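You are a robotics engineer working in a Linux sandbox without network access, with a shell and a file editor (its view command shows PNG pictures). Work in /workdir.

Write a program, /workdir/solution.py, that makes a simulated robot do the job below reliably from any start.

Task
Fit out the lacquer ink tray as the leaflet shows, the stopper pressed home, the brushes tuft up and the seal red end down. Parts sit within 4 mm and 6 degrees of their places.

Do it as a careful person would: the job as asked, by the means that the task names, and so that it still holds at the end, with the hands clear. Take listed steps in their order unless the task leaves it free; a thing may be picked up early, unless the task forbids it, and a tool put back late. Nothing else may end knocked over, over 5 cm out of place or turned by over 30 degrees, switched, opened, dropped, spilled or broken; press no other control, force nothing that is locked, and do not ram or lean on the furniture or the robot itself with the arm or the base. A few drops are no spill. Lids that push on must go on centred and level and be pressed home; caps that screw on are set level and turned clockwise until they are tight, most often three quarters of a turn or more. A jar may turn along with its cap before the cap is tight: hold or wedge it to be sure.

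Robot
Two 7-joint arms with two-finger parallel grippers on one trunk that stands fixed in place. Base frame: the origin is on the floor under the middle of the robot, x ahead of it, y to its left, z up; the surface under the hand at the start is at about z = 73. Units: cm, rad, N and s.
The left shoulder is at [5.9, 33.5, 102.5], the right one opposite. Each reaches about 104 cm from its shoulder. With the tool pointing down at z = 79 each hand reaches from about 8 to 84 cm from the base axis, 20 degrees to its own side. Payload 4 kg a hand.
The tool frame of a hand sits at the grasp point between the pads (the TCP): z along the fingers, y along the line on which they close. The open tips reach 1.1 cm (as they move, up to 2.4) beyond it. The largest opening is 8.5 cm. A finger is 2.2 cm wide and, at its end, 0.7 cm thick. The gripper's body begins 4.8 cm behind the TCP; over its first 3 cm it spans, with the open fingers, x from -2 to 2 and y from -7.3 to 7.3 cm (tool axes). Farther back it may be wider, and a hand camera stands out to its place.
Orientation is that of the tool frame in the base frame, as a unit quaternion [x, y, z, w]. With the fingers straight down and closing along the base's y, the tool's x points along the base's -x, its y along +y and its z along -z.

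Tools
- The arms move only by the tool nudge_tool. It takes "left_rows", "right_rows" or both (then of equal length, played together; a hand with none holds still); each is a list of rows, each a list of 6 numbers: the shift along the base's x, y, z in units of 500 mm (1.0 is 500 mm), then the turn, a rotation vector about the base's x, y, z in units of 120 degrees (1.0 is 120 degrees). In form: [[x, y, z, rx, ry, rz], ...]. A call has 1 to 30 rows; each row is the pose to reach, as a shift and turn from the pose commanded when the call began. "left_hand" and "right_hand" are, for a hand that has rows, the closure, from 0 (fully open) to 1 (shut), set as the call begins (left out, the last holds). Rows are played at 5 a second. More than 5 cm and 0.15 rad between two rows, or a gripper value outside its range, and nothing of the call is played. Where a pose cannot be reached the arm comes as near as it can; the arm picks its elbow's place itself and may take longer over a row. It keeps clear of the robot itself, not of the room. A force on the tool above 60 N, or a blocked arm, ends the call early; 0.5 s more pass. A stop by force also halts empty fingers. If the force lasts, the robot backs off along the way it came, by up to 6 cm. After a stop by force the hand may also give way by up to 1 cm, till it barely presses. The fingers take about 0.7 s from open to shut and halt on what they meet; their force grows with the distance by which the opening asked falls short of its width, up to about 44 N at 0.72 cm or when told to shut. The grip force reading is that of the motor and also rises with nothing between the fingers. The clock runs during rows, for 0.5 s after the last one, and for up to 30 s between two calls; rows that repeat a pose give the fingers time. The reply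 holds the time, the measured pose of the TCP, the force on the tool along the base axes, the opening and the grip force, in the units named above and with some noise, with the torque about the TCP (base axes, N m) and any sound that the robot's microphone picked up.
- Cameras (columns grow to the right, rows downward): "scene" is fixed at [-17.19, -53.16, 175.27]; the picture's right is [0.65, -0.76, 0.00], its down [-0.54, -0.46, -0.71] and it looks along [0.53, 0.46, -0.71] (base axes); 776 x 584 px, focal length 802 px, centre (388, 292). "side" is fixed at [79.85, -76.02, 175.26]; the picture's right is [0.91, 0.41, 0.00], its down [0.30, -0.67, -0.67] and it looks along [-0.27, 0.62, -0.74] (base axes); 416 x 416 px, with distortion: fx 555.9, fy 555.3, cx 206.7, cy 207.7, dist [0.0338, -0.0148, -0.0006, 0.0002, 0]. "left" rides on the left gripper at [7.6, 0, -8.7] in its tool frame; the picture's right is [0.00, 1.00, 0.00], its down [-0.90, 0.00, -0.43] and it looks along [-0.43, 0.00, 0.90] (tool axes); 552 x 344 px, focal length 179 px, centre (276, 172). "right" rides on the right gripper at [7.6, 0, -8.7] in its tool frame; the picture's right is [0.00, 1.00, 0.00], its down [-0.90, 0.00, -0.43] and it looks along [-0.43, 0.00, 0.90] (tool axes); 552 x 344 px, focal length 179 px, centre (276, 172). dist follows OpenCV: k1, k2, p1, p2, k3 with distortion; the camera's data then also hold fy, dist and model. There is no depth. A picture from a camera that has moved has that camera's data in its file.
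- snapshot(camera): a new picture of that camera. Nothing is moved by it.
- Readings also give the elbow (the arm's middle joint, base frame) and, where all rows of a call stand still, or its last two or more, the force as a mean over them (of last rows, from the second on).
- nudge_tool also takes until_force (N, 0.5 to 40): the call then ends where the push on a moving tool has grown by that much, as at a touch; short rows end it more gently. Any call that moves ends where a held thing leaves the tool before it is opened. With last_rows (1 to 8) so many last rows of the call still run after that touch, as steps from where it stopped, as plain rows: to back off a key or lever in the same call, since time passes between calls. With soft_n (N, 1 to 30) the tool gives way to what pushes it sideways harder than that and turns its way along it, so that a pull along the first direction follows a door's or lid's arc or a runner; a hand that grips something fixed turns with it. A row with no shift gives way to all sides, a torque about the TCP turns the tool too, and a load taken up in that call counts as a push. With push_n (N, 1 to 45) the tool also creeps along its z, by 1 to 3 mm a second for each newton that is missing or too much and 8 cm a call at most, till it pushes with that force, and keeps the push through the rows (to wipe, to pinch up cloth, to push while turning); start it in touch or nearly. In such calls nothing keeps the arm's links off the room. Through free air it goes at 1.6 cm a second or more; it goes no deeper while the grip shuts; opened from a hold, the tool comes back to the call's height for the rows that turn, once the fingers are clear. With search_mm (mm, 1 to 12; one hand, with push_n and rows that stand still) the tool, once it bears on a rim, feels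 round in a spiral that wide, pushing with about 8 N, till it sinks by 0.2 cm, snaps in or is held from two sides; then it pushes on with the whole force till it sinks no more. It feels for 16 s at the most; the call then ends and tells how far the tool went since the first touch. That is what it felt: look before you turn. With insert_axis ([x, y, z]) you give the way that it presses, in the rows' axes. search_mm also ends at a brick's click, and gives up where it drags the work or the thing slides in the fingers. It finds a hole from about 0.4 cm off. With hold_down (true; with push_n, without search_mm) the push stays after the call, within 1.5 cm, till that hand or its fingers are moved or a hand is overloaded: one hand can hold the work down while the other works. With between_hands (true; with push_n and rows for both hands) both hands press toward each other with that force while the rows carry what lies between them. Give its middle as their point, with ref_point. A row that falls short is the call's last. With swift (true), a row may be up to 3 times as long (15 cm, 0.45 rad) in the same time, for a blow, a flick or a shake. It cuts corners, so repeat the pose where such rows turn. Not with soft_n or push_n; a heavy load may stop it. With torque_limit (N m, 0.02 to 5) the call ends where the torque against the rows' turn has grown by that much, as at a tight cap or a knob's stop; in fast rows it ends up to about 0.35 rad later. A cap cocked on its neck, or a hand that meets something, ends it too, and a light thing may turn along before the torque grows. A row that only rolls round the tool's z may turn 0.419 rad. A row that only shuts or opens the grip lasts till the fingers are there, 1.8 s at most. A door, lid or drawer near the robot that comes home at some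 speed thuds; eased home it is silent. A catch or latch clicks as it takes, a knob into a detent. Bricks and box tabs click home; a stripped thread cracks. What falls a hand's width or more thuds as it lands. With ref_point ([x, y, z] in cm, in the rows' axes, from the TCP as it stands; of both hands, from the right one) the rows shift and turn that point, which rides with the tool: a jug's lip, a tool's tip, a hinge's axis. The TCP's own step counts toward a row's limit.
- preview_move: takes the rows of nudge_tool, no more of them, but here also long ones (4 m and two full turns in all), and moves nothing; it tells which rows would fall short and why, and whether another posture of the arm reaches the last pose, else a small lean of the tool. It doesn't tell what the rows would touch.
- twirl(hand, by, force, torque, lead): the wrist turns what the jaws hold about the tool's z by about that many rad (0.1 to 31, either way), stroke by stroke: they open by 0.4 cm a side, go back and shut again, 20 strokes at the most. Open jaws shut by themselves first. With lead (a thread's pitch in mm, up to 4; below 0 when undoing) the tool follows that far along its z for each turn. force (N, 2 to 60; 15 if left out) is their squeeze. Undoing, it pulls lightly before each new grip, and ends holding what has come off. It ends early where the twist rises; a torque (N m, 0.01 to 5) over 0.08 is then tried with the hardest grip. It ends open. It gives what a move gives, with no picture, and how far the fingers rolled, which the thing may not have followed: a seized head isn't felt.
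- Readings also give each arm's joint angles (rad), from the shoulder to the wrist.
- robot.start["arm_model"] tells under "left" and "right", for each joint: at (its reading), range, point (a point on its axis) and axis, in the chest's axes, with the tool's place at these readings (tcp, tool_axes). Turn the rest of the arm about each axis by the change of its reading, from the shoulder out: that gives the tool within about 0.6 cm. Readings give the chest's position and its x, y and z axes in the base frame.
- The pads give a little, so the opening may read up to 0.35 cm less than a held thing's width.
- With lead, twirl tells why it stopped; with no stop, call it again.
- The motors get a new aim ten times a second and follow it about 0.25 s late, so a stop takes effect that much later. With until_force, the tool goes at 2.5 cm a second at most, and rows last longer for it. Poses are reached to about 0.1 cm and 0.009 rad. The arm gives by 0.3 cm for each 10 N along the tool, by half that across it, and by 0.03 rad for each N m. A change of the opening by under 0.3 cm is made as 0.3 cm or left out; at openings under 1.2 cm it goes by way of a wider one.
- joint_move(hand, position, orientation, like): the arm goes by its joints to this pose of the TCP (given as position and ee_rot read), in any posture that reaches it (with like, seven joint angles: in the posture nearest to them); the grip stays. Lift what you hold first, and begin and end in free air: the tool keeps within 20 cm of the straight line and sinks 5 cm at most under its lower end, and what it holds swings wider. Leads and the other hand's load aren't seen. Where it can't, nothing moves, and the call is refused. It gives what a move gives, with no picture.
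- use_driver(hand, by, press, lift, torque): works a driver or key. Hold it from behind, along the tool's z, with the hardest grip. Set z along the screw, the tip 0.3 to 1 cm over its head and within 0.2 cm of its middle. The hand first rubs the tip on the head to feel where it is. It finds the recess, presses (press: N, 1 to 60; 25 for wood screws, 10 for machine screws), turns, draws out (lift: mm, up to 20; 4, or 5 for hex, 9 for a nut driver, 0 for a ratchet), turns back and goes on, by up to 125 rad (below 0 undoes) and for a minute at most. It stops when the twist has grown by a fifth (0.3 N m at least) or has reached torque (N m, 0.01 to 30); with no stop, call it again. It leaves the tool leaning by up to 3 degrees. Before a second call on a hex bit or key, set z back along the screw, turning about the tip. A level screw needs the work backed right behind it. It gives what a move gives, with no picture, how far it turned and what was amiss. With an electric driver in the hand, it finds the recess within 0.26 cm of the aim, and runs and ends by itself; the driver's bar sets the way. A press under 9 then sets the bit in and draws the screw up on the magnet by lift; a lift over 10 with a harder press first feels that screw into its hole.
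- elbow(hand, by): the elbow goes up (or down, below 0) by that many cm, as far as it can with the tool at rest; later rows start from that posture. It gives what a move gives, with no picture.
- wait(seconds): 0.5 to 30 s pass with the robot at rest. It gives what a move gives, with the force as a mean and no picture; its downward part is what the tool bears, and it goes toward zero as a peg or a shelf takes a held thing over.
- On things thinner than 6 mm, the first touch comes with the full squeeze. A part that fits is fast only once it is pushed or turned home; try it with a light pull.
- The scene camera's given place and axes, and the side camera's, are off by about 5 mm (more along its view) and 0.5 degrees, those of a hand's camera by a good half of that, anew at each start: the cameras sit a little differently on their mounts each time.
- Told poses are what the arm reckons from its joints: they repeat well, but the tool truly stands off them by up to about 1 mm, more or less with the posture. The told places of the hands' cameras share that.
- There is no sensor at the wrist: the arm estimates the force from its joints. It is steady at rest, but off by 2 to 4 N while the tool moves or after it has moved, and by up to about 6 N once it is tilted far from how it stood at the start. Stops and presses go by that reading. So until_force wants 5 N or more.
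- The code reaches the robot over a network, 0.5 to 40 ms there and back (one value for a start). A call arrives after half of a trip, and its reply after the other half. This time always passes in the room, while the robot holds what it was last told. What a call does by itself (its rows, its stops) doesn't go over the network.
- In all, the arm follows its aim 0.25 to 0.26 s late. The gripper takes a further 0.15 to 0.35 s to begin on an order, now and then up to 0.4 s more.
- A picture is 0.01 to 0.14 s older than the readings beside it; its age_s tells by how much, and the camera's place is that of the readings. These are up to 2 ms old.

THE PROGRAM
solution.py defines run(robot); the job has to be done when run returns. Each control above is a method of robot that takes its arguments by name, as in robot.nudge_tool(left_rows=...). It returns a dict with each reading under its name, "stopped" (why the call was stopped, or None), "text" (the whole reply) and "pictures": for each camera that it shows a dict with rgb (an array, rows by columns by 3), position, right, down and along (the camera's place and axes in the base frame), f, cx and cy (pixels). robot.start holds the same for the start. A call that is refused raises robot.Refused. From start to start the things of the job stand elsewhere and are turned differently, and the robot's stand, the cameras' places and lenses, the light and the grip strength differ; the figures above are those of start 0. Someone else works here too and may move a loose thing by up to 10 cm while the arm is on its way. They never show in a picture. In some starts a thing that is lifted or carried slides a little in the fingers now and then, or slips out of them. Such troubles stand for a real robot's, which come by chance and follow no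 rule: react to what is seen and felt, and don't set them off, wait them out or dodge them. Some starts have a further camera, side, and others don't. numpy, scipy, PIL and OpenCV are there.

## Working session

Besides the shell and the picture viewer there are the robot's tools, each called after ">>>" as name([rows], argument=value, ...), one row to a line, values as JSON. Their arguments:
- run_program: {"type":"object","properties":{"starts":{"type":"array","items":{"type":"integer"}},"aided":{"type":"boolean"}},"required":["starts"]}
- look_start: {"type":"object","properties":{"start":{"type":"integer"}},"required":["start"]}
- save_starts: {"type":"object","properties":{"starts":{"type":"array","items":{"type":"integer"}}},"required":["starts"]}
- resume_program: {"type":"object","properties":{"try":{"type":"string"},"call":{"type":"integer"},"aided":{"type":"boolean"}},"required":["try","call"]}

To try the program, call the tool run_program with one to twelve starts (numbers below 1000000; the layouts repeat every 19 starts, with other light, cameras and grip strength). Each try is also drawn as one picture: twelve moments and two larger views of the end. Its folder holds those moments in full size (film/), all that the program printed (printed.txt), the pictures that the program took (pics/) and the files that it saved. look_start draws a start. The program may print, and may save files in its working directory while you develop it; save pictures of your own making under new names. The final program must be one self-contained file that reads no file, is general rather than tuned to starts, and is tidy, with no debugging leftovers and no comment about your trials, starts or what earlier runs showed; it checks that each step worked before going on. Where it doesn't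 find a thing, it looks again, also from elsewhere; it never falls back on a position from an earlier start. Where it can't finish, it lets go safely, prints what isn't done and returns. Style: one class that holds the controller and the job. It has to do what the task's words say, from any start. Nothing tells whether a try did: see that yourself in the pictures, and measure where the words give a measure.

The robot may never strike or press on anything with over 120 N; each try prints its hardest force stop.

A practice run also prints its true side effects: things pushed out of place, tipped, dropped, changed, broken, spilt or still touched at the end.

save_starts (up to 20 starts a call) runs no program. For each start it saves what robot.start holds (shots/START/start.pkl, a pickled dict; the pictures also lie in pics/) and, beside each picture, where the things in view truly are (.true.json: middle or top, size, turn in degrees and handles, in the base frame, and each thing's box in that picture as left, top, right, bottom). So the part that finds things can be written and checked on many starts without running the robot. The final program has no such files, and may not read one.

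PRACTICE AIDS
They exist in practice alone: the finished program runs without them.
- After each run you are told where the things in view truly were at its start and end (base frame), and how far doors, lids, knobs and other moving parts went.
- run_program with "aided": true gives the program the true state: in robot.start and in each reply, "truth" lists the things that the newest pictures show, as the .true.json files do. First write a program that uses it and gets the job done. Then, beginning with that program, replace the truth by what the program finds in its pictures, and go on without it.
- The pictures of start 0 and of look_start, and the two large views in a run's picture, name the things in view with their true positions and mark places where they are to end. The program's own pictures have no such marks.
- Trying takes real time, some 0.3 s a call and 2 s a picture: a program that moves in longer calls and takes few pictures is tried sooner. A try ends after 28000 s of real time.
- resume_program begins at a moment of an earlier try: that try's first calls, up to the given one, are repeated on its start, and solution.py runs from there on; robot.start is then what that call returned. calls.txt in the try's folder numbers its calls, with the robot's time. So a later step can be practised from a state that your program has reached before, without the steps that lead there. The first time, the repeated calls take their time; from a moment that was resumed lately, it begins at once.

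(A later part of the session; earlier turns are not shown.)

```bash
cd /workdir; ls runs/003_start1 runs/003_start1/pics | head -150; cat runs/003_start1/printed.txt | head -40; cat runs/003_start1/calls.txt | cut -c1-250| head -12
```

```text
runs/003_start1:
calls.txt
film
film.png
l_0.pkl
l_0.png
l_1.pkl
l_1.png
l_10.pkl
l_10.png
l_11.pkl
l_11.png
l_12.pkl
l_12.png
l_13.pkl
l_13.png
l_14.pkl
l_14.png
l_15.pkl
l_15.png
l_16.pkl
l_16.png
l_17.pkl
l_17.png
l_18.pkl
l_18.png
l_19.pkl
l_19.png
l_2.pkl
l_2.png
l_20.pkl
l_20.png
l_21.pkl
l_21.png
l_22.pkl
l_22.png
l_23.pkl
l_23.png
l_24.pkl
l_24.png
l_3.pkl
l_3.png
l_4.pkl
l_4.png
l_5.pkl
l_5.png
l_6.pkl
l_6.png
l_7.pkl
l_7.png
l_8.pkl
l_8.png
l_9.pkl
l_9.png
l_all.pkl
l_all.png
pics
printed.txt
solution.py

runs/003_start1/pics:
000_left.json
000_left.png
000_right.json
000_right.png
000_scene.json
000_scene.png
000_side.json
000_side.png
003_left.json
003_left.png
006_left.json
006_left.png
008_left.json
008_left.png
010_left.json
010_left.png
012_left.json
012_left.png
015_left.json
015_left.png
017_left.json
017_left.png
019_left.json
019_left.png
021_left.json
021_left.png
024_left.json
024_left.png
026_left.json
026_left.png
030_left.json
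030_left.png
032_left.json
032_left.png
034_left.json
034_left.png
036_left.json
036_left.png
039_left.json
039_left.png
041_left.json
041_left.png
043_left.json
043_left.png
046_left.json
046_left.png
048_left.json
048_left.png
050_left.json
050_left.png
055_right.json
055_right.png
058_right.json
058_right.png
060_right.json
060_right.png
062_right.json
062_right.png
065_right.json
065_right.png
['Refused', '__class__', '__delattr__', '__dict__', '__dir__', '__doc__', '__eq__', '__firstlineno__', '__format__', '__ge__', '__getattr__', '__getattribute__', '__getstate__', '__gt__', '__hash__', '__init__', '__init_subclass__', '__le__', '__lt__', '__module__', '__ne__', '__new__', '__reduce__', '__reduce_ex__', '__repr__', '__setattr__', '__sizeof__', '__static_attributes__', '__str__', '__subclasshook__', '__weakref__', '_answer', '_n', 'start']
right [ 40. -45. 108.] [40.0, -45.03, 107.98] None None
t: 2.4
left_position: [44.7, 10.57, 108.42]
left_ee_rot: [0.0, 1.0, 0.0, 0.0]
left_force: [-0.3, 0.2, 0.2]
left_mean force: [-0.13, 0.15, 0.14]
left_ft_torque: [0.04, 0.01, 0.03]
left_finger_gap: 8.51
left_finger_force: 0.0
left_joint angles: [0.215, 0.365, -0.464, 1.326, 0.161, 1.489, 2.475]
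left_elbow: [20.5, 30.41, 141.91]
right_position: [40.0, -45.03, 107.98]
right_ee_rot: [0.001, 1.0, 0.0, 0.001]
right_force: [1.3, 0.0, 0.9]
right_mean force: [0.98, -0.5, 0.95]
right_ft_torque: [-0.07, -0.06, -0.05]
right_finger_gap: 8.51
right_finger_force: 0.1
right_joint angles: [-1.339, 0.531, -1.58, 1.595, 0.531, 1.553, 2.889]
right_elbow: [9.6, -53.4, 139.12]
right joints allow a turn about the tool's z of: [6.283, -0.698]
chest position: [0.01, 0.0, 102.49]
chest axes: [[1.0, 0.0, 0.0], [0.0, 1.0, 0.0], [0.0, 0.0, 1.0]]
dict_keys(['stopped', 'text', 't', 'left_position', 'left_ee_rot', 'left_force', 'left_mean force', 'left_ft_torque', 'left_finger_gap', 'left_finger_force', 'left_joint angles', 'left_elbow', 'right_position', 'right_ee_rot', 'right_force', 'right_mean force', 'right_ft_torque', 'right_finger_gap', 'right_finger_force', 'right_joint angles', 'right_elbow', "right joints allow a turn about the tool's z of", 'chest position', 'chest axes', 'truth', 'pictures'])
left [ 58.   5. 104.] [58.04, 4.96, 104.04] None None
left [ 77. -12.  97.] [76.15, -11.29, 97.17] None None
left [77. -6. 97.] [76.18, -5.31, 97.16] None None
left [77.  2. 97.] [76.11, 2.72, 97.26] None None
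left [77. 10. 97.] [76.13, 10.71, 97.18] None None
left [77. 18. 97.] [76.11, 18.69, 97.2] None None
left [69.  18.  85.5] [68.16, 18.75, 85.73] None None
left [69.  10.  85.5] [68.17, 10.69, 85.7] None None
left [69.   2.  85.5] [68.14, 2.7, 85.65] None None
left [69.  -5.  85.5] [68.14, -4.33, 85.67] None None
left [70. -5. 86.] [69.17, -4.24, 86.19] None None
left [ 60.   5. 100.] [59.13, 5.71, 100.16] None None
left [52.  2. 90.] [51.17, 2.72, 90.21] None None
left [52.  2. 81.] [51.19, 2.71, 81.2] None None
left [46.  2. 81.] [45.17, 2.69, 81.21] None None
1 2.4 s nudge_tool
2 4.1 s nudge_tool
3 4.1 s snapshot
4 6.8 s nudge_tool
5 6.8 s snapshot
6 8.5 s nudge_tool
7 8.5 s snapshot
8 9.9 s nudge_tool
9 9.9 s snapshot
10 11.2 s nudge_tool
11 11.2 s snapshot
12 12.5 s nudge_tool
```

```bash
cd /workdir; cat > mont.py <<'EOF'
import cv2,numpy as np,sys
def mont(files,out,cols=2,scale=1.5,crop=None,rot=False,labels=None):
    ims=[]
    for k,f in enumerate(files):
        im=cv2.imread(f) if isinstance(f,str) else f
        if crop: im=im[crop[1]:crop[3],crop[0]:crop[2]]
        if rot: im=im[::-1,::-1]
        im=cv2.resize(np.ascontiguousarray(im),None,fx=scale,fy=scale,interpolation=cv2.INTER_CUBIC)
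        lab=labels[k] if labels else (f.split('/')[-1] if isinstance(f,str) else str(k))
        cv2.putText(im,lab,(5,18),0,0.55,(0,255,255),1,cv2.LINE_AA)
        ims.append(im)
    h=max(i.shape[0] for i in ims); w=max(i.shape[1] for i in ims)
    ims=[np.pad(i,((0,h-i.shape[0]),(0,w-i.shape[1]),(0,0))) for i in ims]
    while len(ims)%cols: ims.append(ims[0]*0)
    cv2.imwrite(out,np.vstack([np.hstack(ims[i:i+cols]) for i in range(0,len(ims),cols)]))
EOF
python3 -c "
from mont import *
mont([f'runs/003_start1/l_{i}.png' for i in (3,1,0,5,7,8)],'v/a.png',2,2.6,crop=(130,20,420,250),rot=True)
mont([f'runs/003_start1/l_{i}.png' for i in (8,9)],'v/b.png',1,4,crop=(110,40,380,240),rot=True)
"
```

```text
(no output)
```

View /workdir/v/a.png

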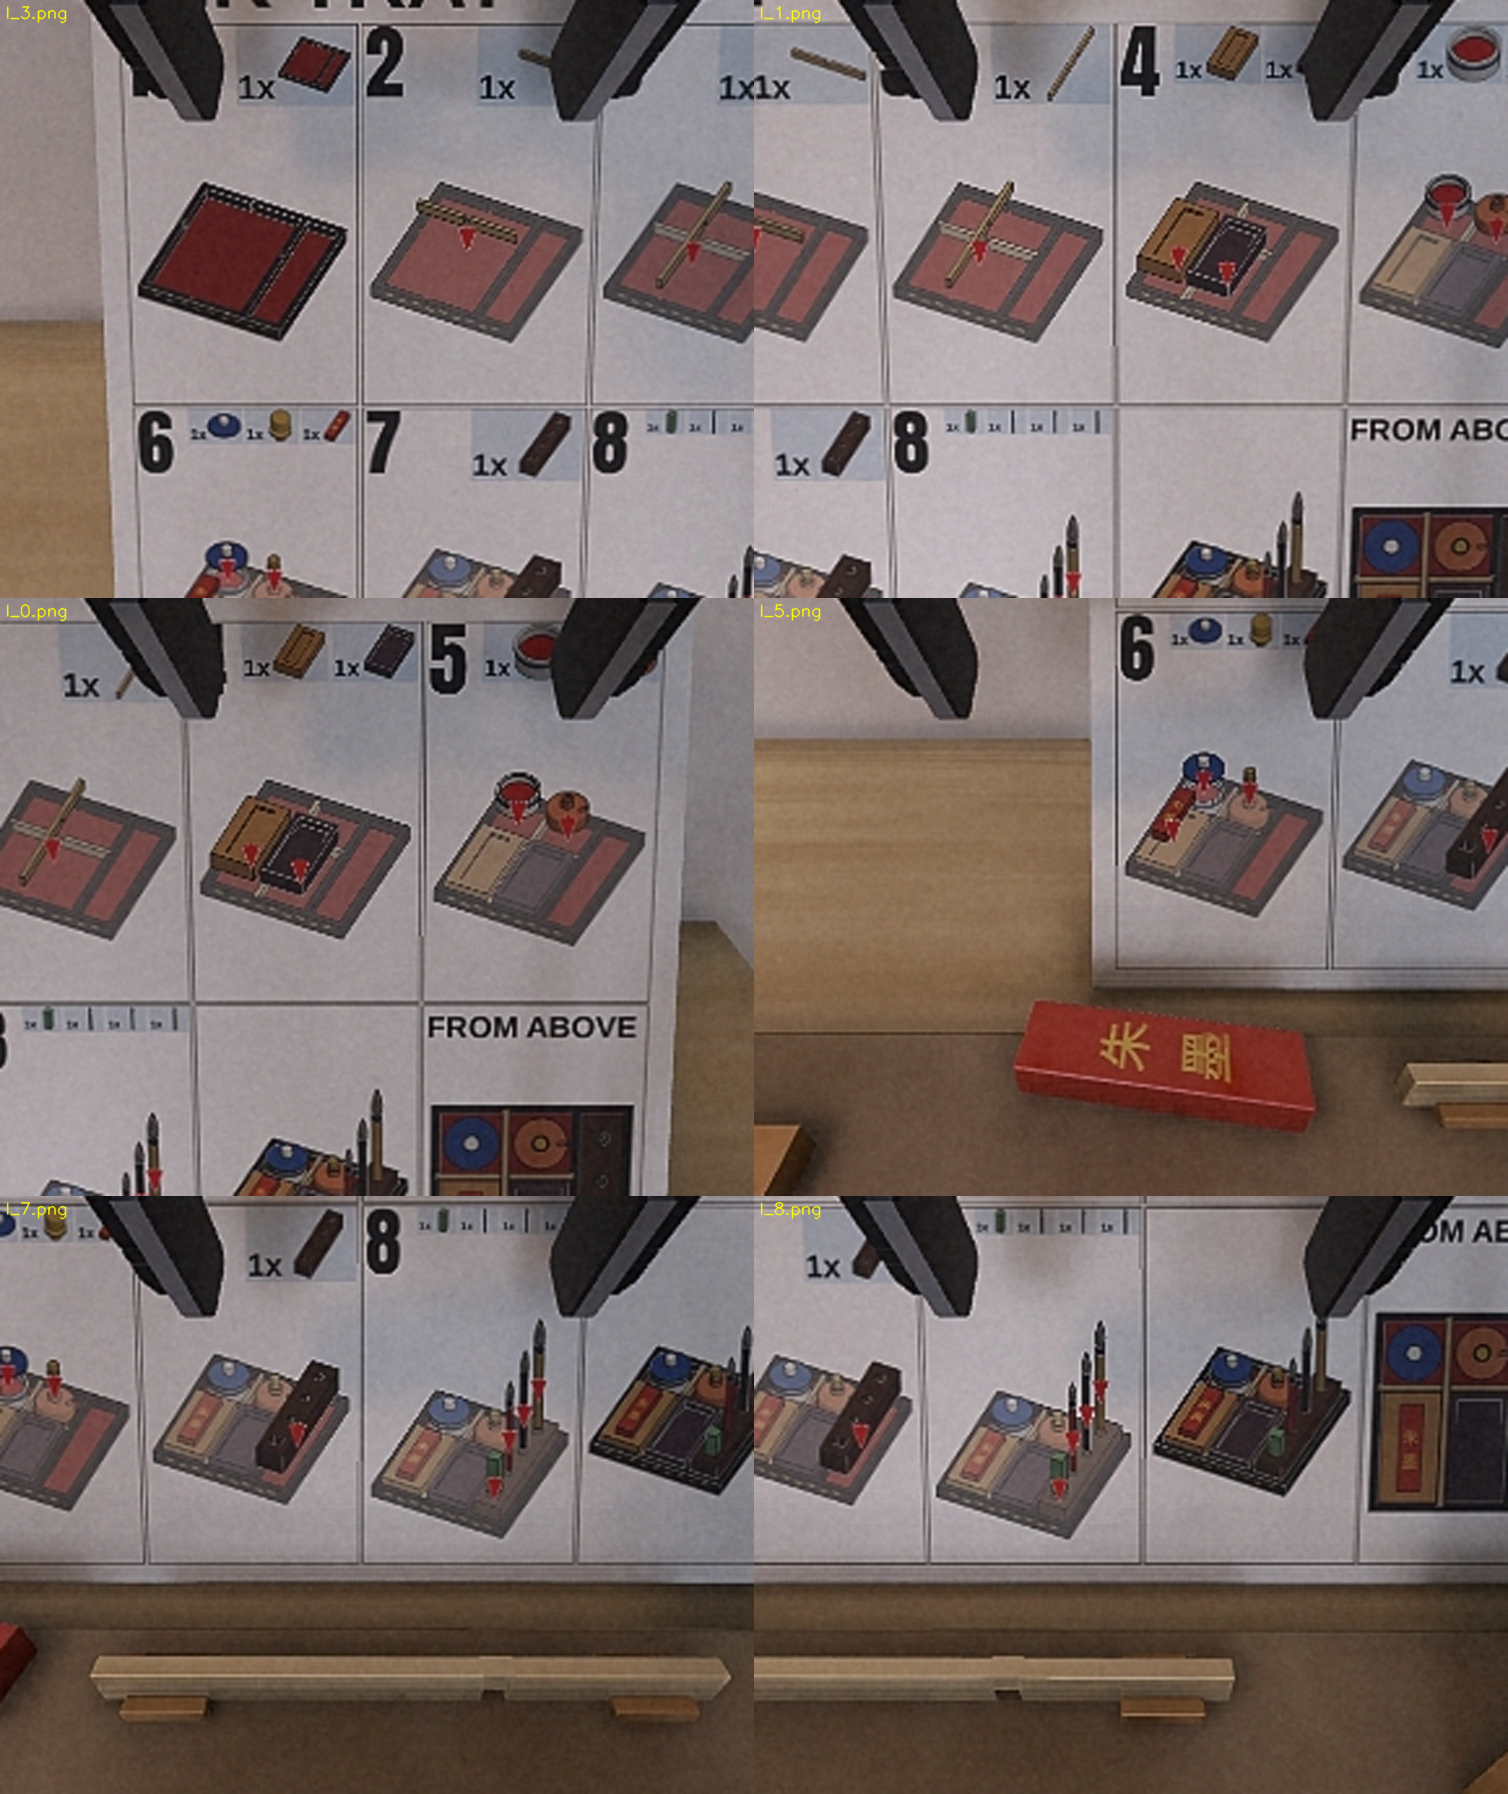

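View /workdir/v/b.png

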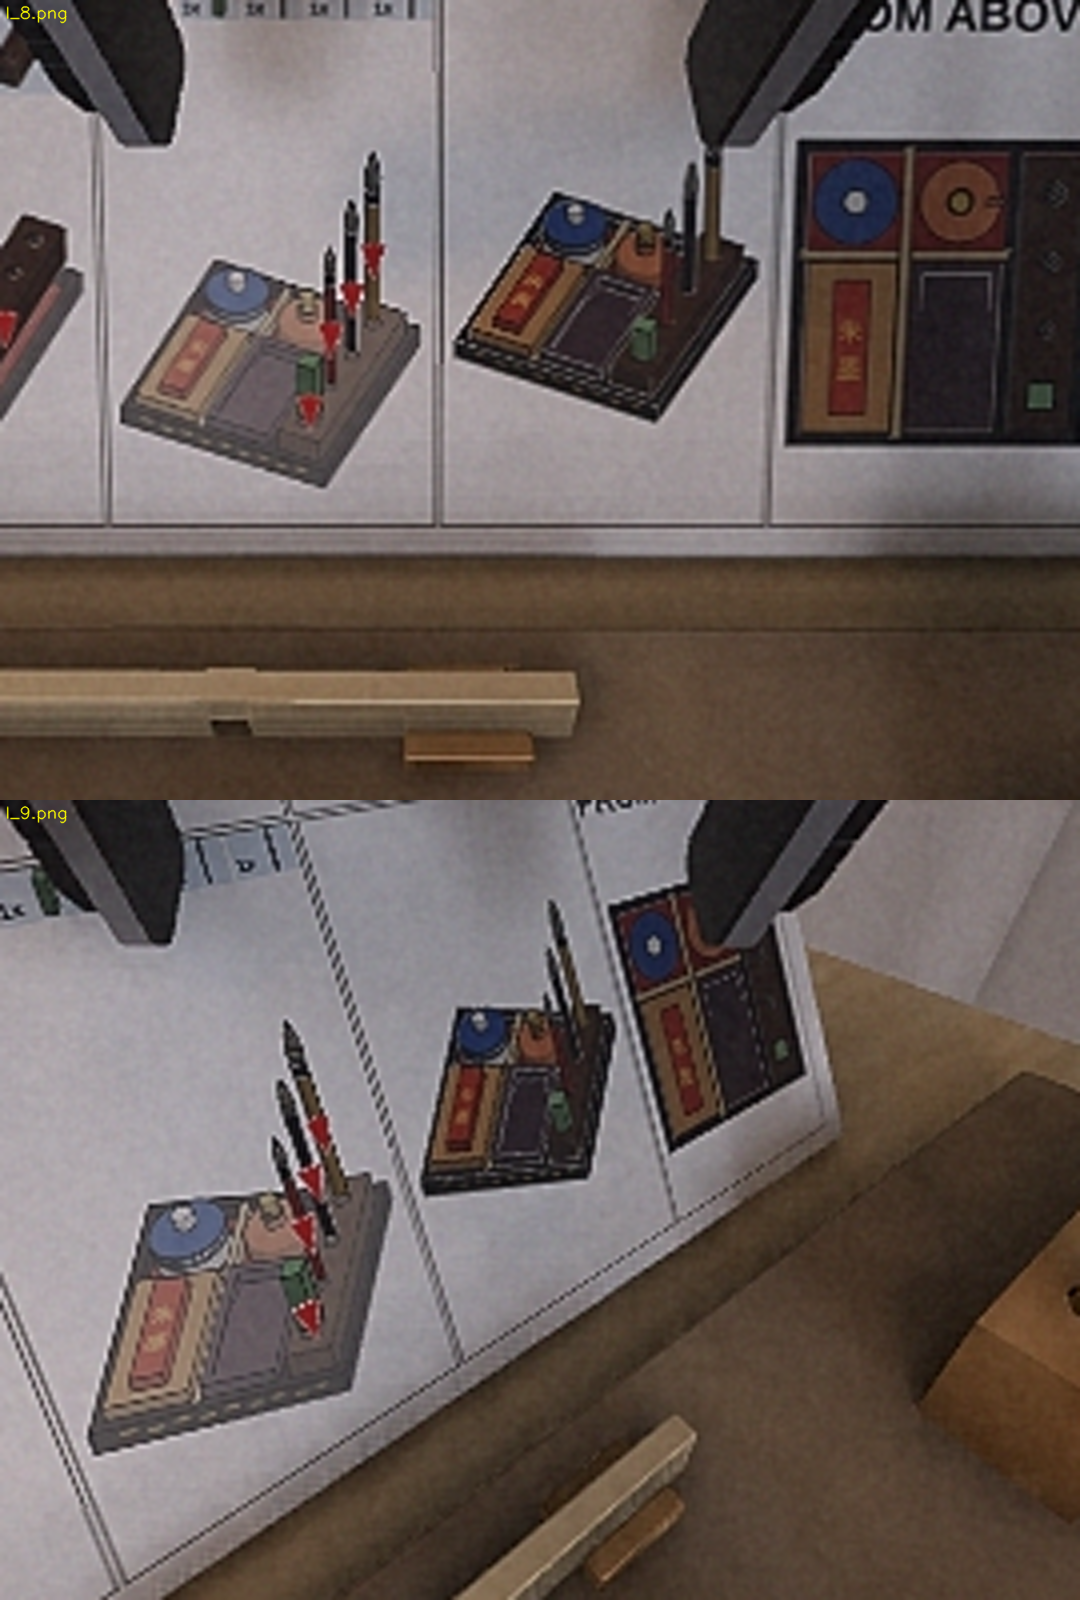

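```bash
cd /workdir; python3 -c "
from mont import *
mont([f'runs/003_start1/l_{i}.png' for i in (10,11,12,13,14,15)],'v/a.png',2,2.2,crop=(100,0,452,250))
mont([f'runs/003_start1/l_{i}.png' for i in (16,17,18,19,20,21)],'v/b.png',2,2.2,crop=(100,0,452,250))
mont([f'runs/003_start1/l_{i}.png' for i in (22,23,24)],'v/c.png',2,2.2,crop=(100,0,452,344))
"
```

```text
(no output)
```

View /workdir/v/a.png

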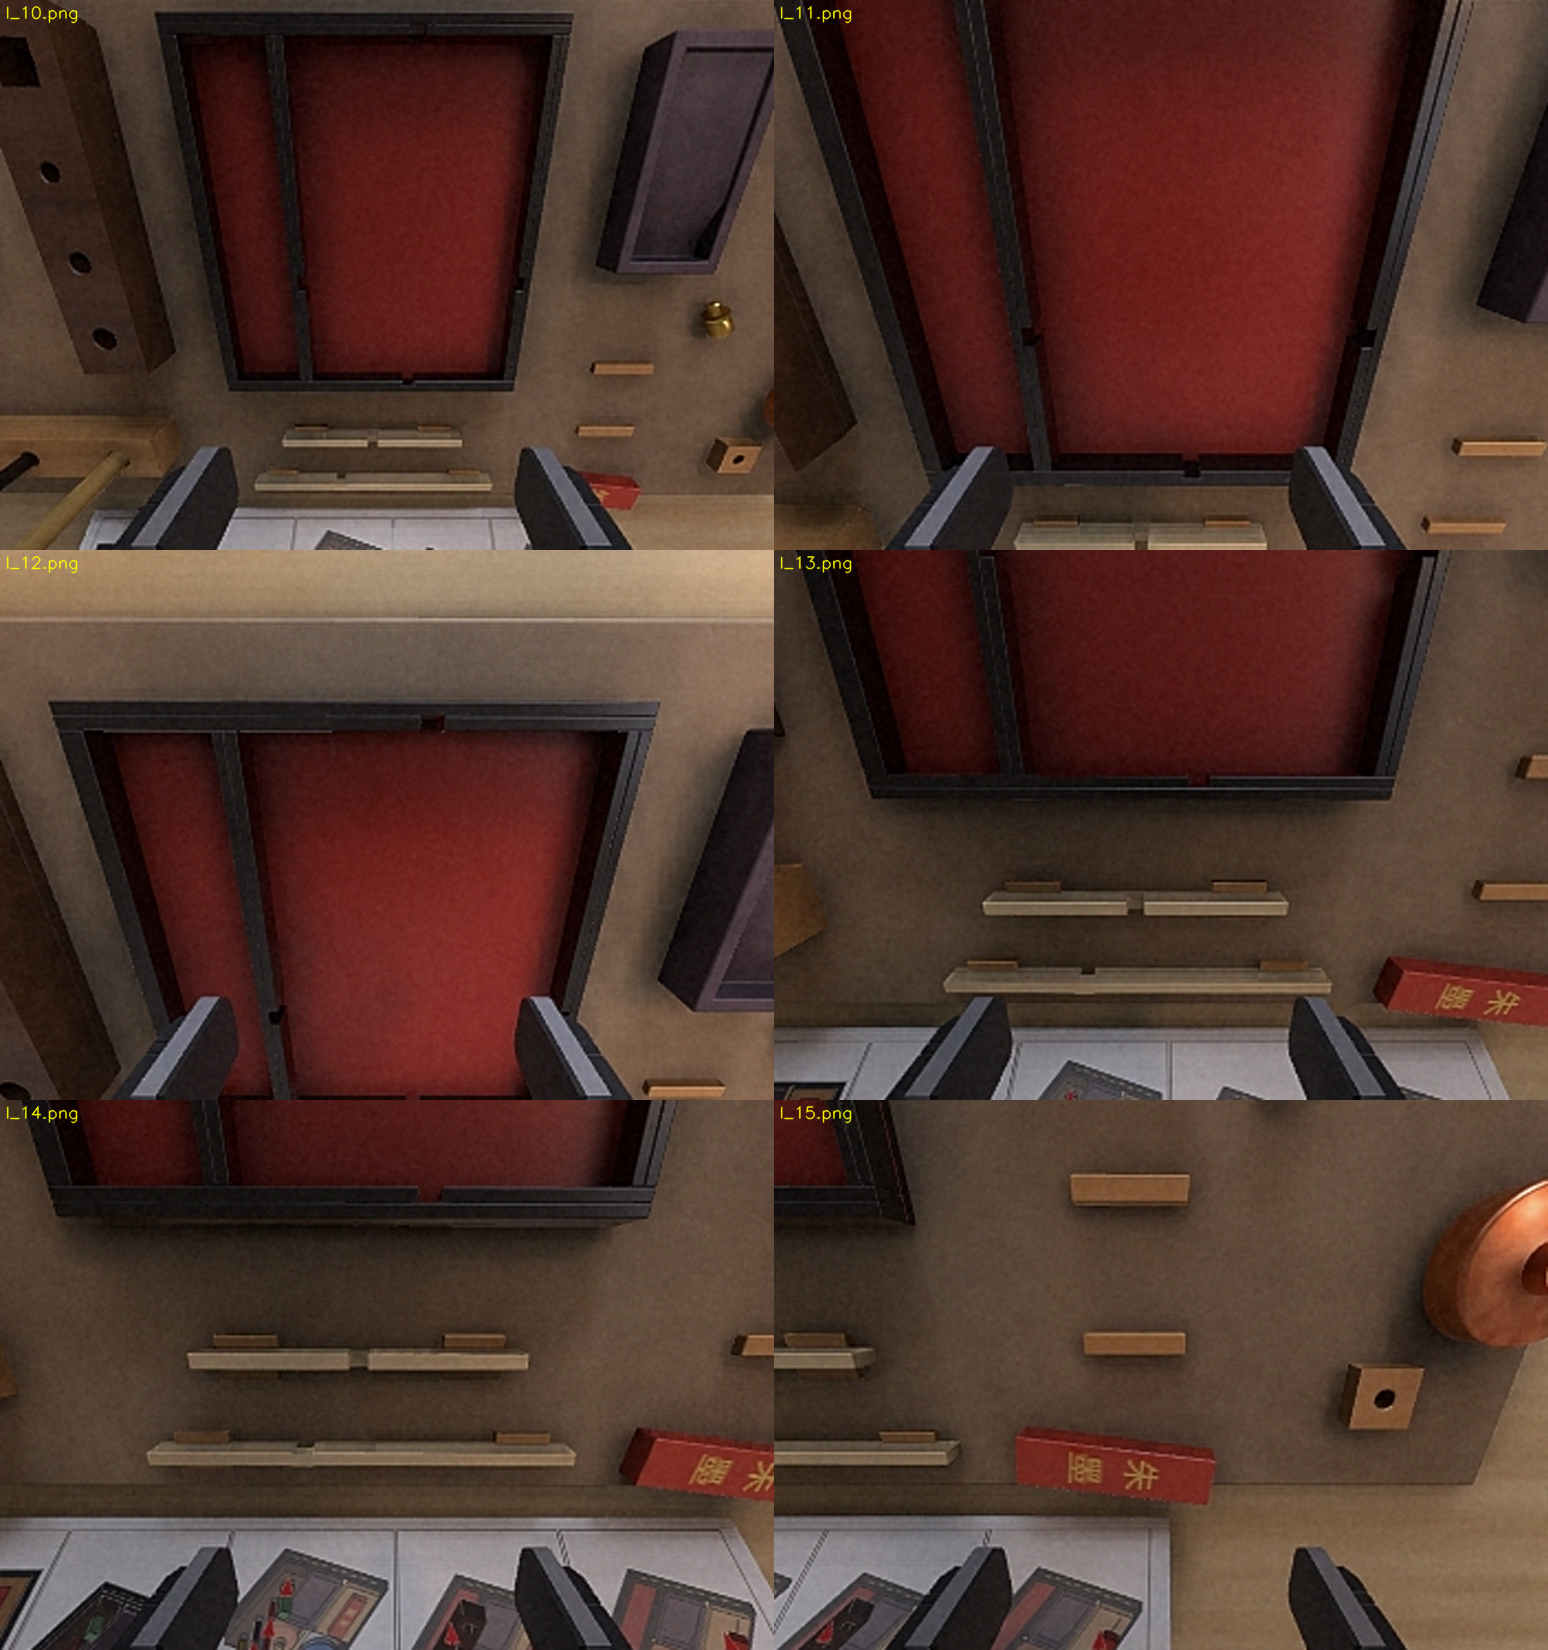

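View /workdir/v/b.png

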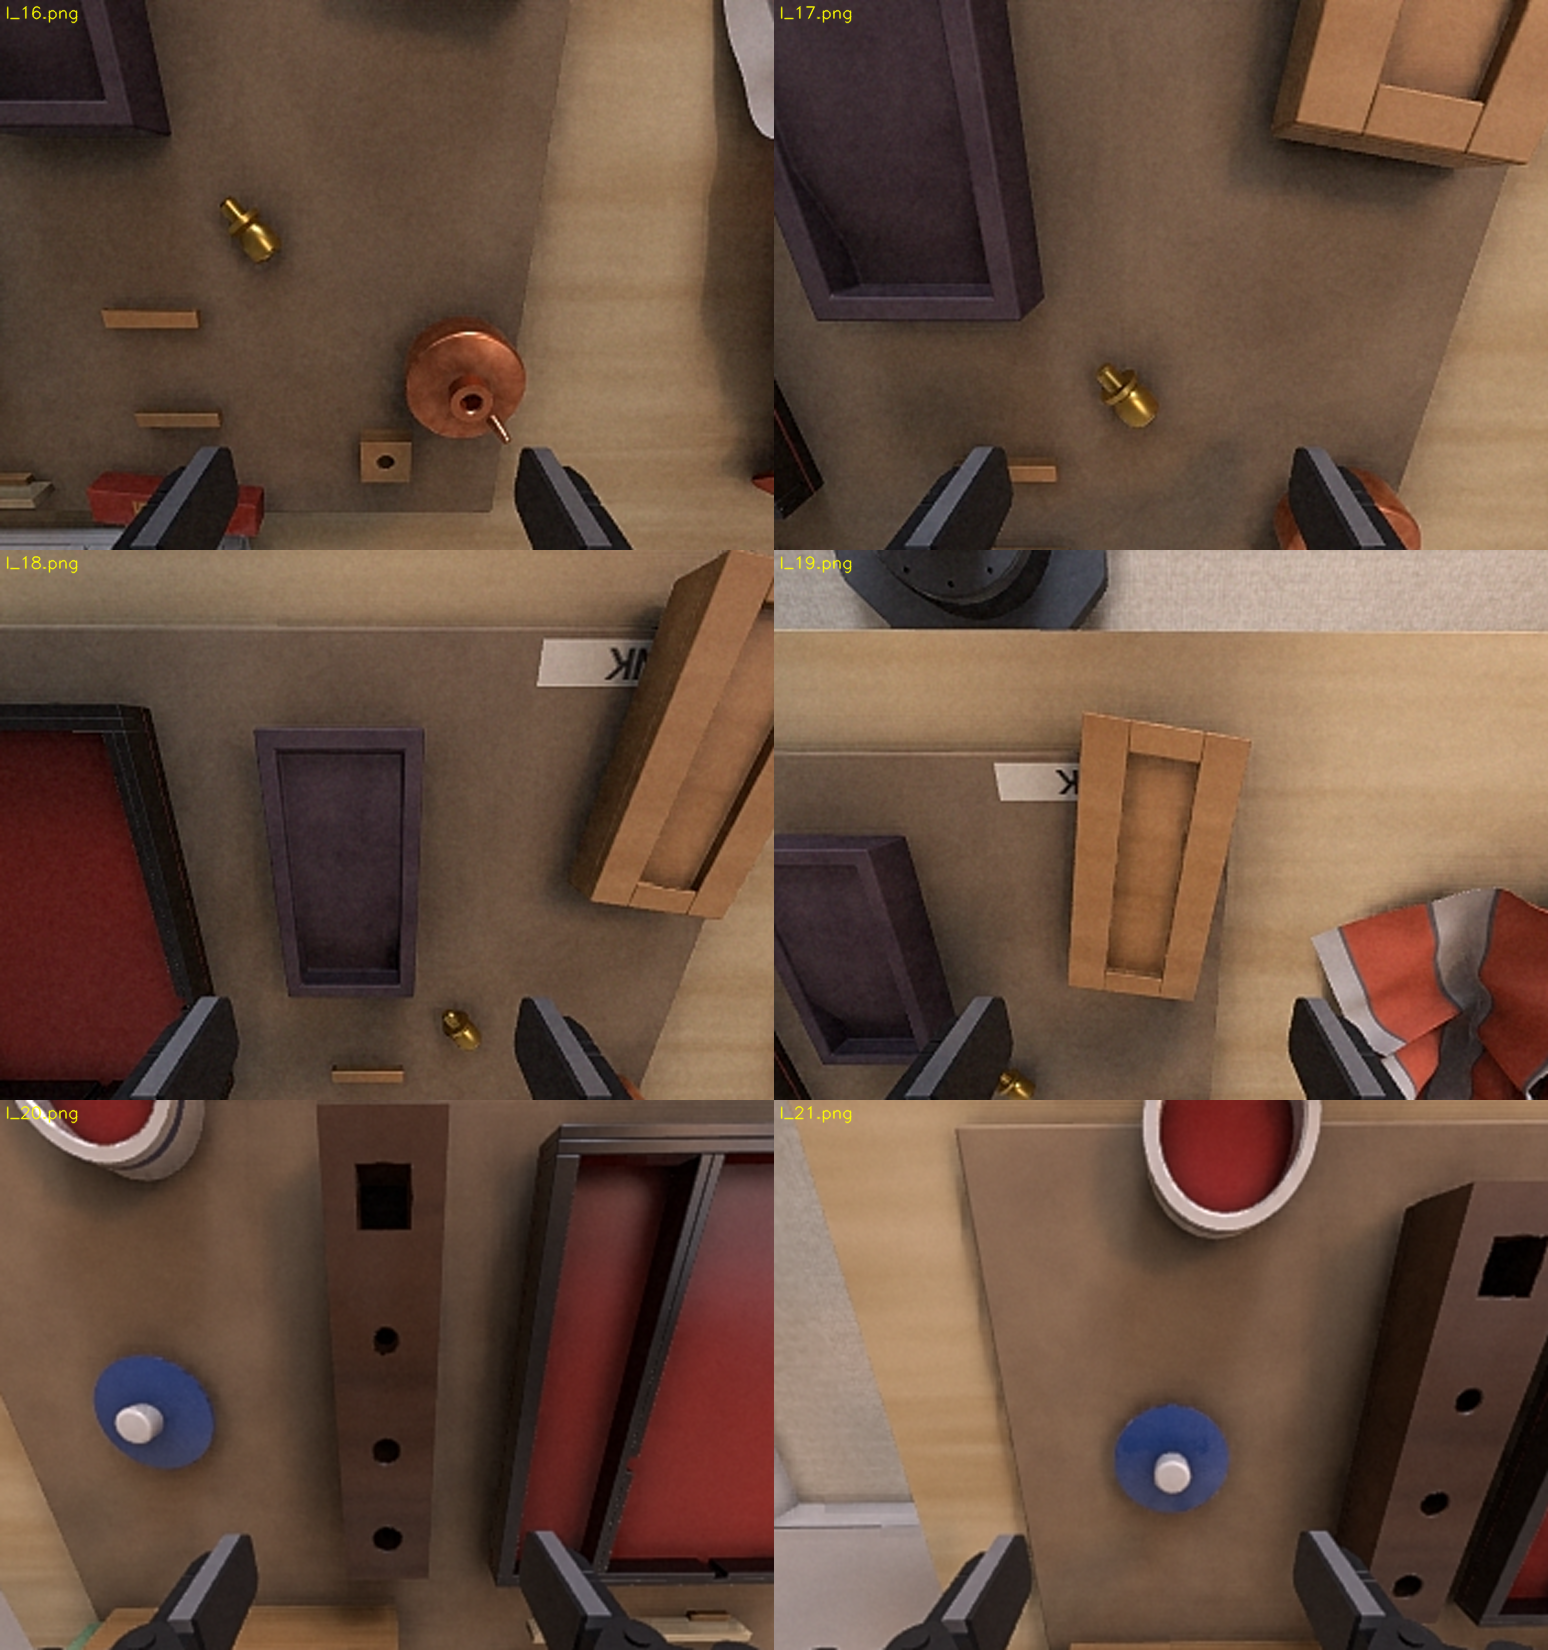

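View /workdir/v/c.png

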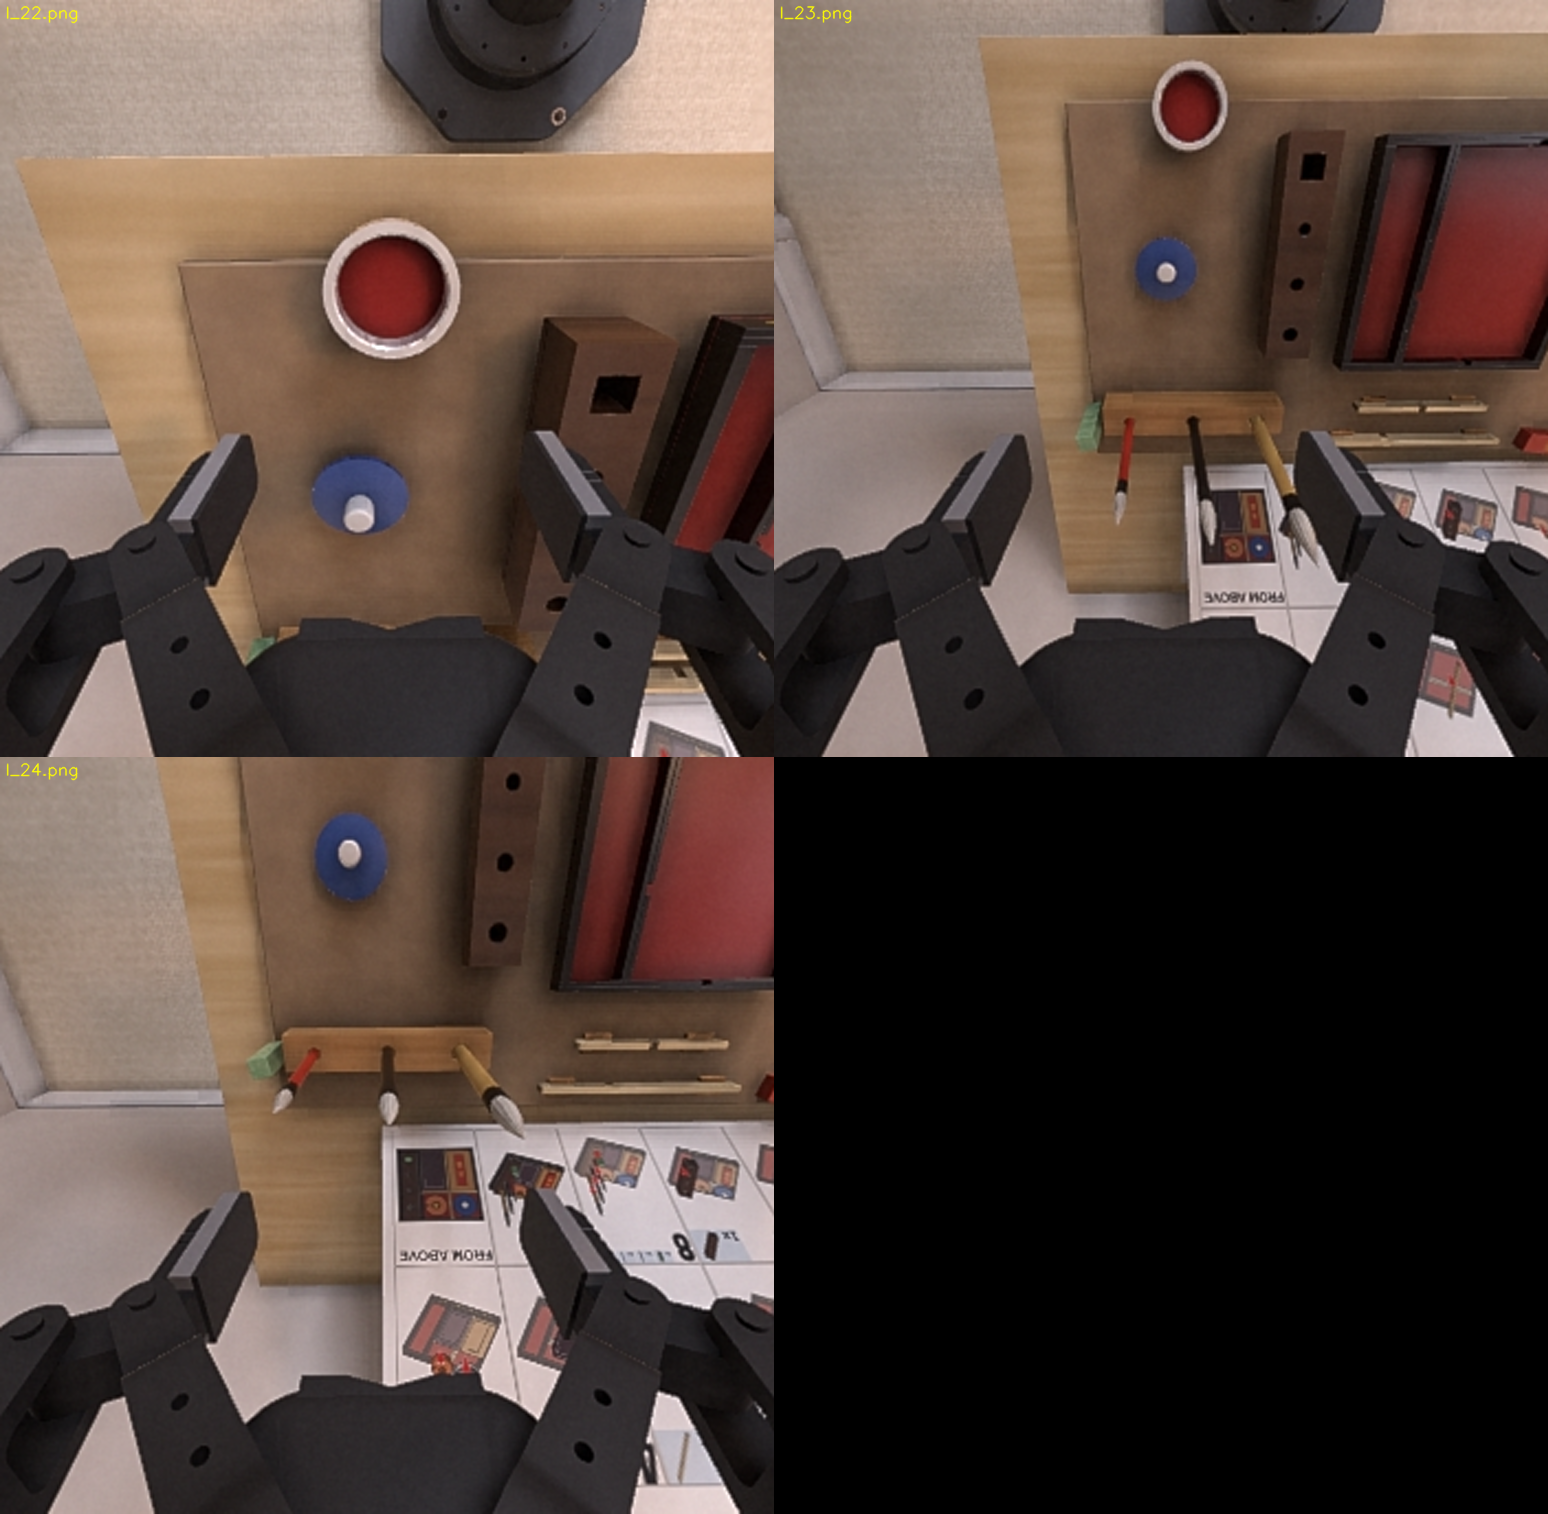

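```bash
cd /workdir; cat > base.py <<'EOF'
import numpy as np, pickle, cv2
from scipy.spatial.transform import Rotation as Rot

def down(yaw, pitch=0.0, roll=0.0):
    base = Rot.from_matrix(np.diag([-1.,1,-1]))
    return Rot.from_euler('z',yaw,degrees=True)*Rot.from_euler('y',-pitch,degrees=True)*Rot.from_euler('x',roll,degrees=True)*base

class B:
    def __init__(s, robot):
        s.r=robot; s.last=robot.start; s.views=[]
    def pose(s,h): return np.array(s.last[h+'_position'],float),Rot.from_quat(s.last[h+'_ee_rot'])
    def go(s,h,p,R=None,quiet=False,**kw):
        p0,R0=s.pose(h); p=np.array(p,float); R=R0 if R is None else R
        rv=(R*R0.inv()).as_rotvec()
        n=int(max(1,np.ceil(np.linalg.norm(p-p0)/4),np.ceil(np.linalg.norm(rv)/0.14)))
        rows=[[*((p-p0)*k/n/50),*(rv*k/n/np.radians(120))] for k in range(1,n+1)]
        rows+= [rows[-1]]*2
        s.last=s.r.nudge_tool(**{h+'_rows':[[float(v) for v in r] for r in rows]},**kw)
        p1,R1=s.pose(h)
        if not quiet: print(h,p,np.round(p1-p,2),np.round((R1*R.inv()).as_rotvec(),3),s.last['stopped'],s.last[h+'_joint angles'],s.last[h+'_finger_gap'])
        return s.last
    def snap(s,cam,tag=''):
        r=s.r.snapshot(camera=cam)
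        s.views.append(dict(cam=cam,tag=tag,pic=r['pictures'][cam],truth=r.get('truth'),read={k:v for k,v in s.last.items() if k not in('pictures','truth','text')}))
        return r
    def save(s):
        pickle.dump(dict(views=s.views,start=s.r.start),open('views.pkl','wb'))
EOF
cat base.py > solution.py; cat >> solution.py <<'EOF'
def run(robot):
    b=B(robot)
    b.go('right',[35,-45,104])
    T=np.array([46,2,0])
    for p,R in (([4,0,90],down(0)),([4,0,82],down(0)),([0,3,84],down(80)),([-4,0,88],down(160)),([0,6,84],down(90,-25)),([3,0,82],down(0,-25)),([3,4,84],down(0,0,-25)),([-2,0,82],down(0,25))):
        b.go('left',T+p,R); b.snap('left','cal')
    for c in (0.25,0.5,0.75,1.0,0):
        r=b.go('left',T+[-2,0,82],down(0,25),left_hand=c); r=b.go('left',T+[-2,0,82],down(0,25)); b.snap('left','grip%.2f'%c)
    b.go('left',[42,20,98],down(0))
    b.go('right',[42,-30,104],down(0))
    r=b.go('right',[42,0,106],down(0,0,64.6))
    r=robot.preview_move(right_rows=[[0,0,0,0,0,0.7],[0.9,0,0,0,0,0]]); print(r)
    b.go('right',[42,-5,106],down(-45,32,45))
    b.go('right',[42,-2,106],down(-90,-64.6-50.8))
    b.snap('right','prof')
    b.save()
EOF
python3 - <<'EOF'
s=open('/workdir/solution.py').read()
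i=s.index("    r=b.go('right',[42,0,106],down(0,0,64.6))")
s=s[:i]+'''    r=robot.preview_move(right_rows=[[0,0,0,0,0,0.7],[0.9,0,0,0,0,0]]); print(r)
    r=robot.preview_move(right_rows=[[0,0,0,0,0,-0.7],[0.1,0,0,0,0,0]]); print(r)
    r=b.go('right',[42,-8,106],down(0,0,64.6)); print(r['text'])
    for yaw in (0,90):
        for c in (0,0.5,1):
            b.go('left',[42,20,98],down(yaw),left_hand=c); b.go('left',[42,20,98],down(yaw))
            b.snap('right','prof'); b.snap('scene','prof')
    b.go('left',[42,20,88],down(0),left_hand=0); b.snap('right','prof')
    b.go('left',[42,20,88],down(90),left_hand=0); b.snap('right','prof')
    for d in (0.05,0.05,0.05,0.05,-0.05,-0.05,-0.05,0.2,-0.2):
        b.last=robot.nudge_tool(left_rows=[[d/50,0,0,0,0,d*0.05/2.094]]*2); print(d,b.last['left_position'],b.last['left_ee_rot'],b.last['left_force'],b.last['t'])
    b.save()
'''
open('/workdir/solution.py','w').write(s)
EOF
```

```text
(no output)
```

>>> run_program(starts=[1], aided=true)

```text
start 1: the program ran to its end; ended at 72 s after 74 calls; force stops 0; side effects: none; picture: runs/004_start1/film.png
truly, at the start (base frame, cm): short divider middle [60.0, 2.0, 74.6], turned -90.0 degrees; long divider middle [64.0, 2.0, 74.6], turned -90.0 degrees; purple inkstone middle [42.5, 18.5, 75.1], turned -90.0 degrees; ink stick rest middle [38.4, 31.5, 75.1], turned 82.0 degrees; vermilion ink stick middle [64.6, 18.1, 74.6], turned -7.0 degrees; copper water dropper middle [57.0, 32.4, 75.6], turned 42.0 degrees; seal paste pot middle [34.9, -21.8, 75.1], turned 76.0 degrees; blue porcelain lid middle [46.3, -23.5, 75.2], turned 115.0 degrees; walnut brush stand middle [45.0, -13.0, 75.7], turned -90.0 degrees; bamboo writing brush middle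 [60.0, -15.0, 83.8], turned -90.0 degrees; black writing brush middle [60.0, -21.0, 83.0], turned -90.0 degrees; red writing brush middle [60.0, -27.0, 82.1], turned -90.0 degrees; green stone seal middle [60.4, -30.7, 77.0], turned 11.0 degrees; brass stopper middle [50.9, 23.8, 74.6], turned 105.0 degrees; lacquer ink tray middle [46.0, 2.0, 74.9], turned -90.0 degrees; ink kit board middle [50.0, 2.0, 75.0], turned -90.0 degrees
truly, at the end (base frame, cm): short divider middle [60.0, 2.0, 74.6], turned -90.0 degrees; long divider middle [64.0, 2.0, 74.6], turned -90.0 degrees; purple inkstone middle [42.5, 18.5, 75.1], turned -90.0 degrees; ink stick rest middle [38.4, 31.5, 75.1], turned 82.0 degrees; vermilion ink stick middle [64.6, 18.1, 74.6], turned -7.0 degrees; copper water dropper middle [57.0, 32.4, 75.6], turned 42.0 degrees; seal paste pot middle [34.9, -21.8, 75.1], turned 76.0 degrees; blue porcelain lid middle [46.3, -23.5, 75.2], turned 115.0 degrees; walnut brush stand middle [45.0, -13.0, 75.7], turned -90.0 degrees; bamboo writing brush middle [60.0, -15.0, 83.8], turned -90.0 degrees; black writing brush middle [60.0, -21.0, 83.0], turned -90.0 degrees; red writing brush middle [60.0, -27.0, 82.1], turned -90.0 degrees; green stone seal middle [60.4, -30.7, 77.0], turned 11.0 degrees; brass stopper middle [50.9, 23.8, 74.6], turned 105.0 degrees; lacquer ink tray middle [46.0, 2.0, 74.9], turned -90.0 degrees; ink kit board middle [50.0, 2.0, 75.0], turned -90.0 degrees
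 z of: [6.283, -1.396]
chest position: [0.01, 0.0, 102.49]
chest axes: [[1.0, 0.0, 0.0], [0.0, 1.0, 0.0], [0.0, 0.0, 1.0]]
left [42. 20. 98.] [ 0.02 -0.01 -0.06] [0.002 0.006 0.   ] None [0.169, 0.264, -0.22, 1.787, 0.065, 1.103, 2.731] 8.51
left [42. 20. 98.] [0.   0.   0.05] [-0.002 -0.008  0.   ] None [0.168, 0.253, -0.22, 1.796, 0.063, 1.091, 2.731] 8.51
left [42. 20. 98.] [ 0.06  0.   -0.08] [0.002 0.006 0.   ] None [0.168, 0.264, -0.22, 1.787, 0.065, 1.103, 2.731] 4.2
left [42. 20. 98.] [-0.02 -0.03  0.02] [ 0.    -0.004  0.   ] None [0.168, 0.255, -0.222, 1.794, 0.063, 1.096, 2.73] 4.2
left [42. 20. 98.] [0.02 0.04 0.04] [ 0.    -0.004  0.   ] None [0.166, 0.257, -0.222, 1.792, 0.063, 1.096, 2.733] 0.0
left [42. 20. 98.] [-0.06  0.01  0.03] [-0.006  0.004  0.   ] None [0.162, 0.258, -0.222, 1.789, 0.056, 1.103, 2.738] 0.0
left [42. 20. 98.] [ 0.    0.02 -0.04] [ 0.     0.003 -0.006] None [0.389, 0.248, 0.059, 1.798, -0.017, 1.1, 1.251] 8.48
left [42. 20. 98.] [ 0.05 -0.06 -0.04] [0.    0.003 0.003] None [0.393, 0.25, 0.061, 1.794, -0.017, 1.101, 1.241] 8.48
left [42. 20. 98.] [-0.02  0.02  0.05] [0.    0.003 0.003] None [0.391, 0.246, 0.061, 1.796, -0.017, 1.103, 1.243] 4.28
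left [42. 20. 98.] [0.   0.01 0.  ] [ 0.     0.003 -0.006] None [0.389, 0.246, 0.059, 1.798, -0.016, 1.1, 1.251] 4.28
left [42. 20. 98.] [-0.01  0.01 -0.02] [-0.003 -0.011  0.003] None [0.391, 0.239, 0.059, 1.81, -0.016, 1.084, 1.243] 0.0
left [42. 20. 98.] [ 0.01  0.01 -0.03] [0.    0.003 0.003] None [0.389, 0.248, 0.059, 1.798, -0.017, 1.1, 1.243] 0.0
left [42. 20. 88.] [ 0.06  0.01 -0.02] [ 0.004  0.    -0.002] None [0.155, 0.414, -0.251, 1.958, 0.145, 0.789, 2.653] 8.48
left [42. 20. 88.] [-0.07 -0.03  0.04] [ 0.003 -0.    -0.003] None [0.457, 0.391, 0.148, 1.974, -0.077, 0.782, 1.307] 8.48
0.05 [41.94, 19.98, 88.05] [-0.706, 0.708, 0.0, 0.001] [0.3, 1.1, -0.1] 65.0
0.05 [42.08, 19.93, 88.05] [0.71, -0.705, 0.0, -0.001] [-0.2, 0.1, -0.1] 65.9
0.05 [42.07, 19.93, 88.06] [0.71, -0.705, 0.0, -0.001] [-0.1, 0.0, -0.1] 66.8
0.05 [42.18, 20.0, 88.06] [0.71, -0.705, 0.0, -0.001] [-0.7, -0.1, -0.2] 67.7
-0.05 [42.09, 19.94, 88.06] [0.71, -0.705, 0.0, -0.001] [0.2, 0.2, 0.0] 68.7
-0.05 [42.09, 19.94, 88.06] [0.71, -0.705, 0.0, -0.001] [0.1, 0.1, -0.2] 69.6
-0.05 [42.0, 19.96, 88.06] [0.71, -0.705, 0.0, -0.001] [0.9, 0.0, -0.6] 70.5
0.2 [42.18, 20.01, 88.06] [0.71, -0.705, 0.0, -0.001] [0.2, -0.2, -0.5] 71.4
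-0.2 [41.92, 19.98, 88.04] [0.71, -0.705, 0.0, -0.001] [0.5, 0.2, -0.7] 72.3
```

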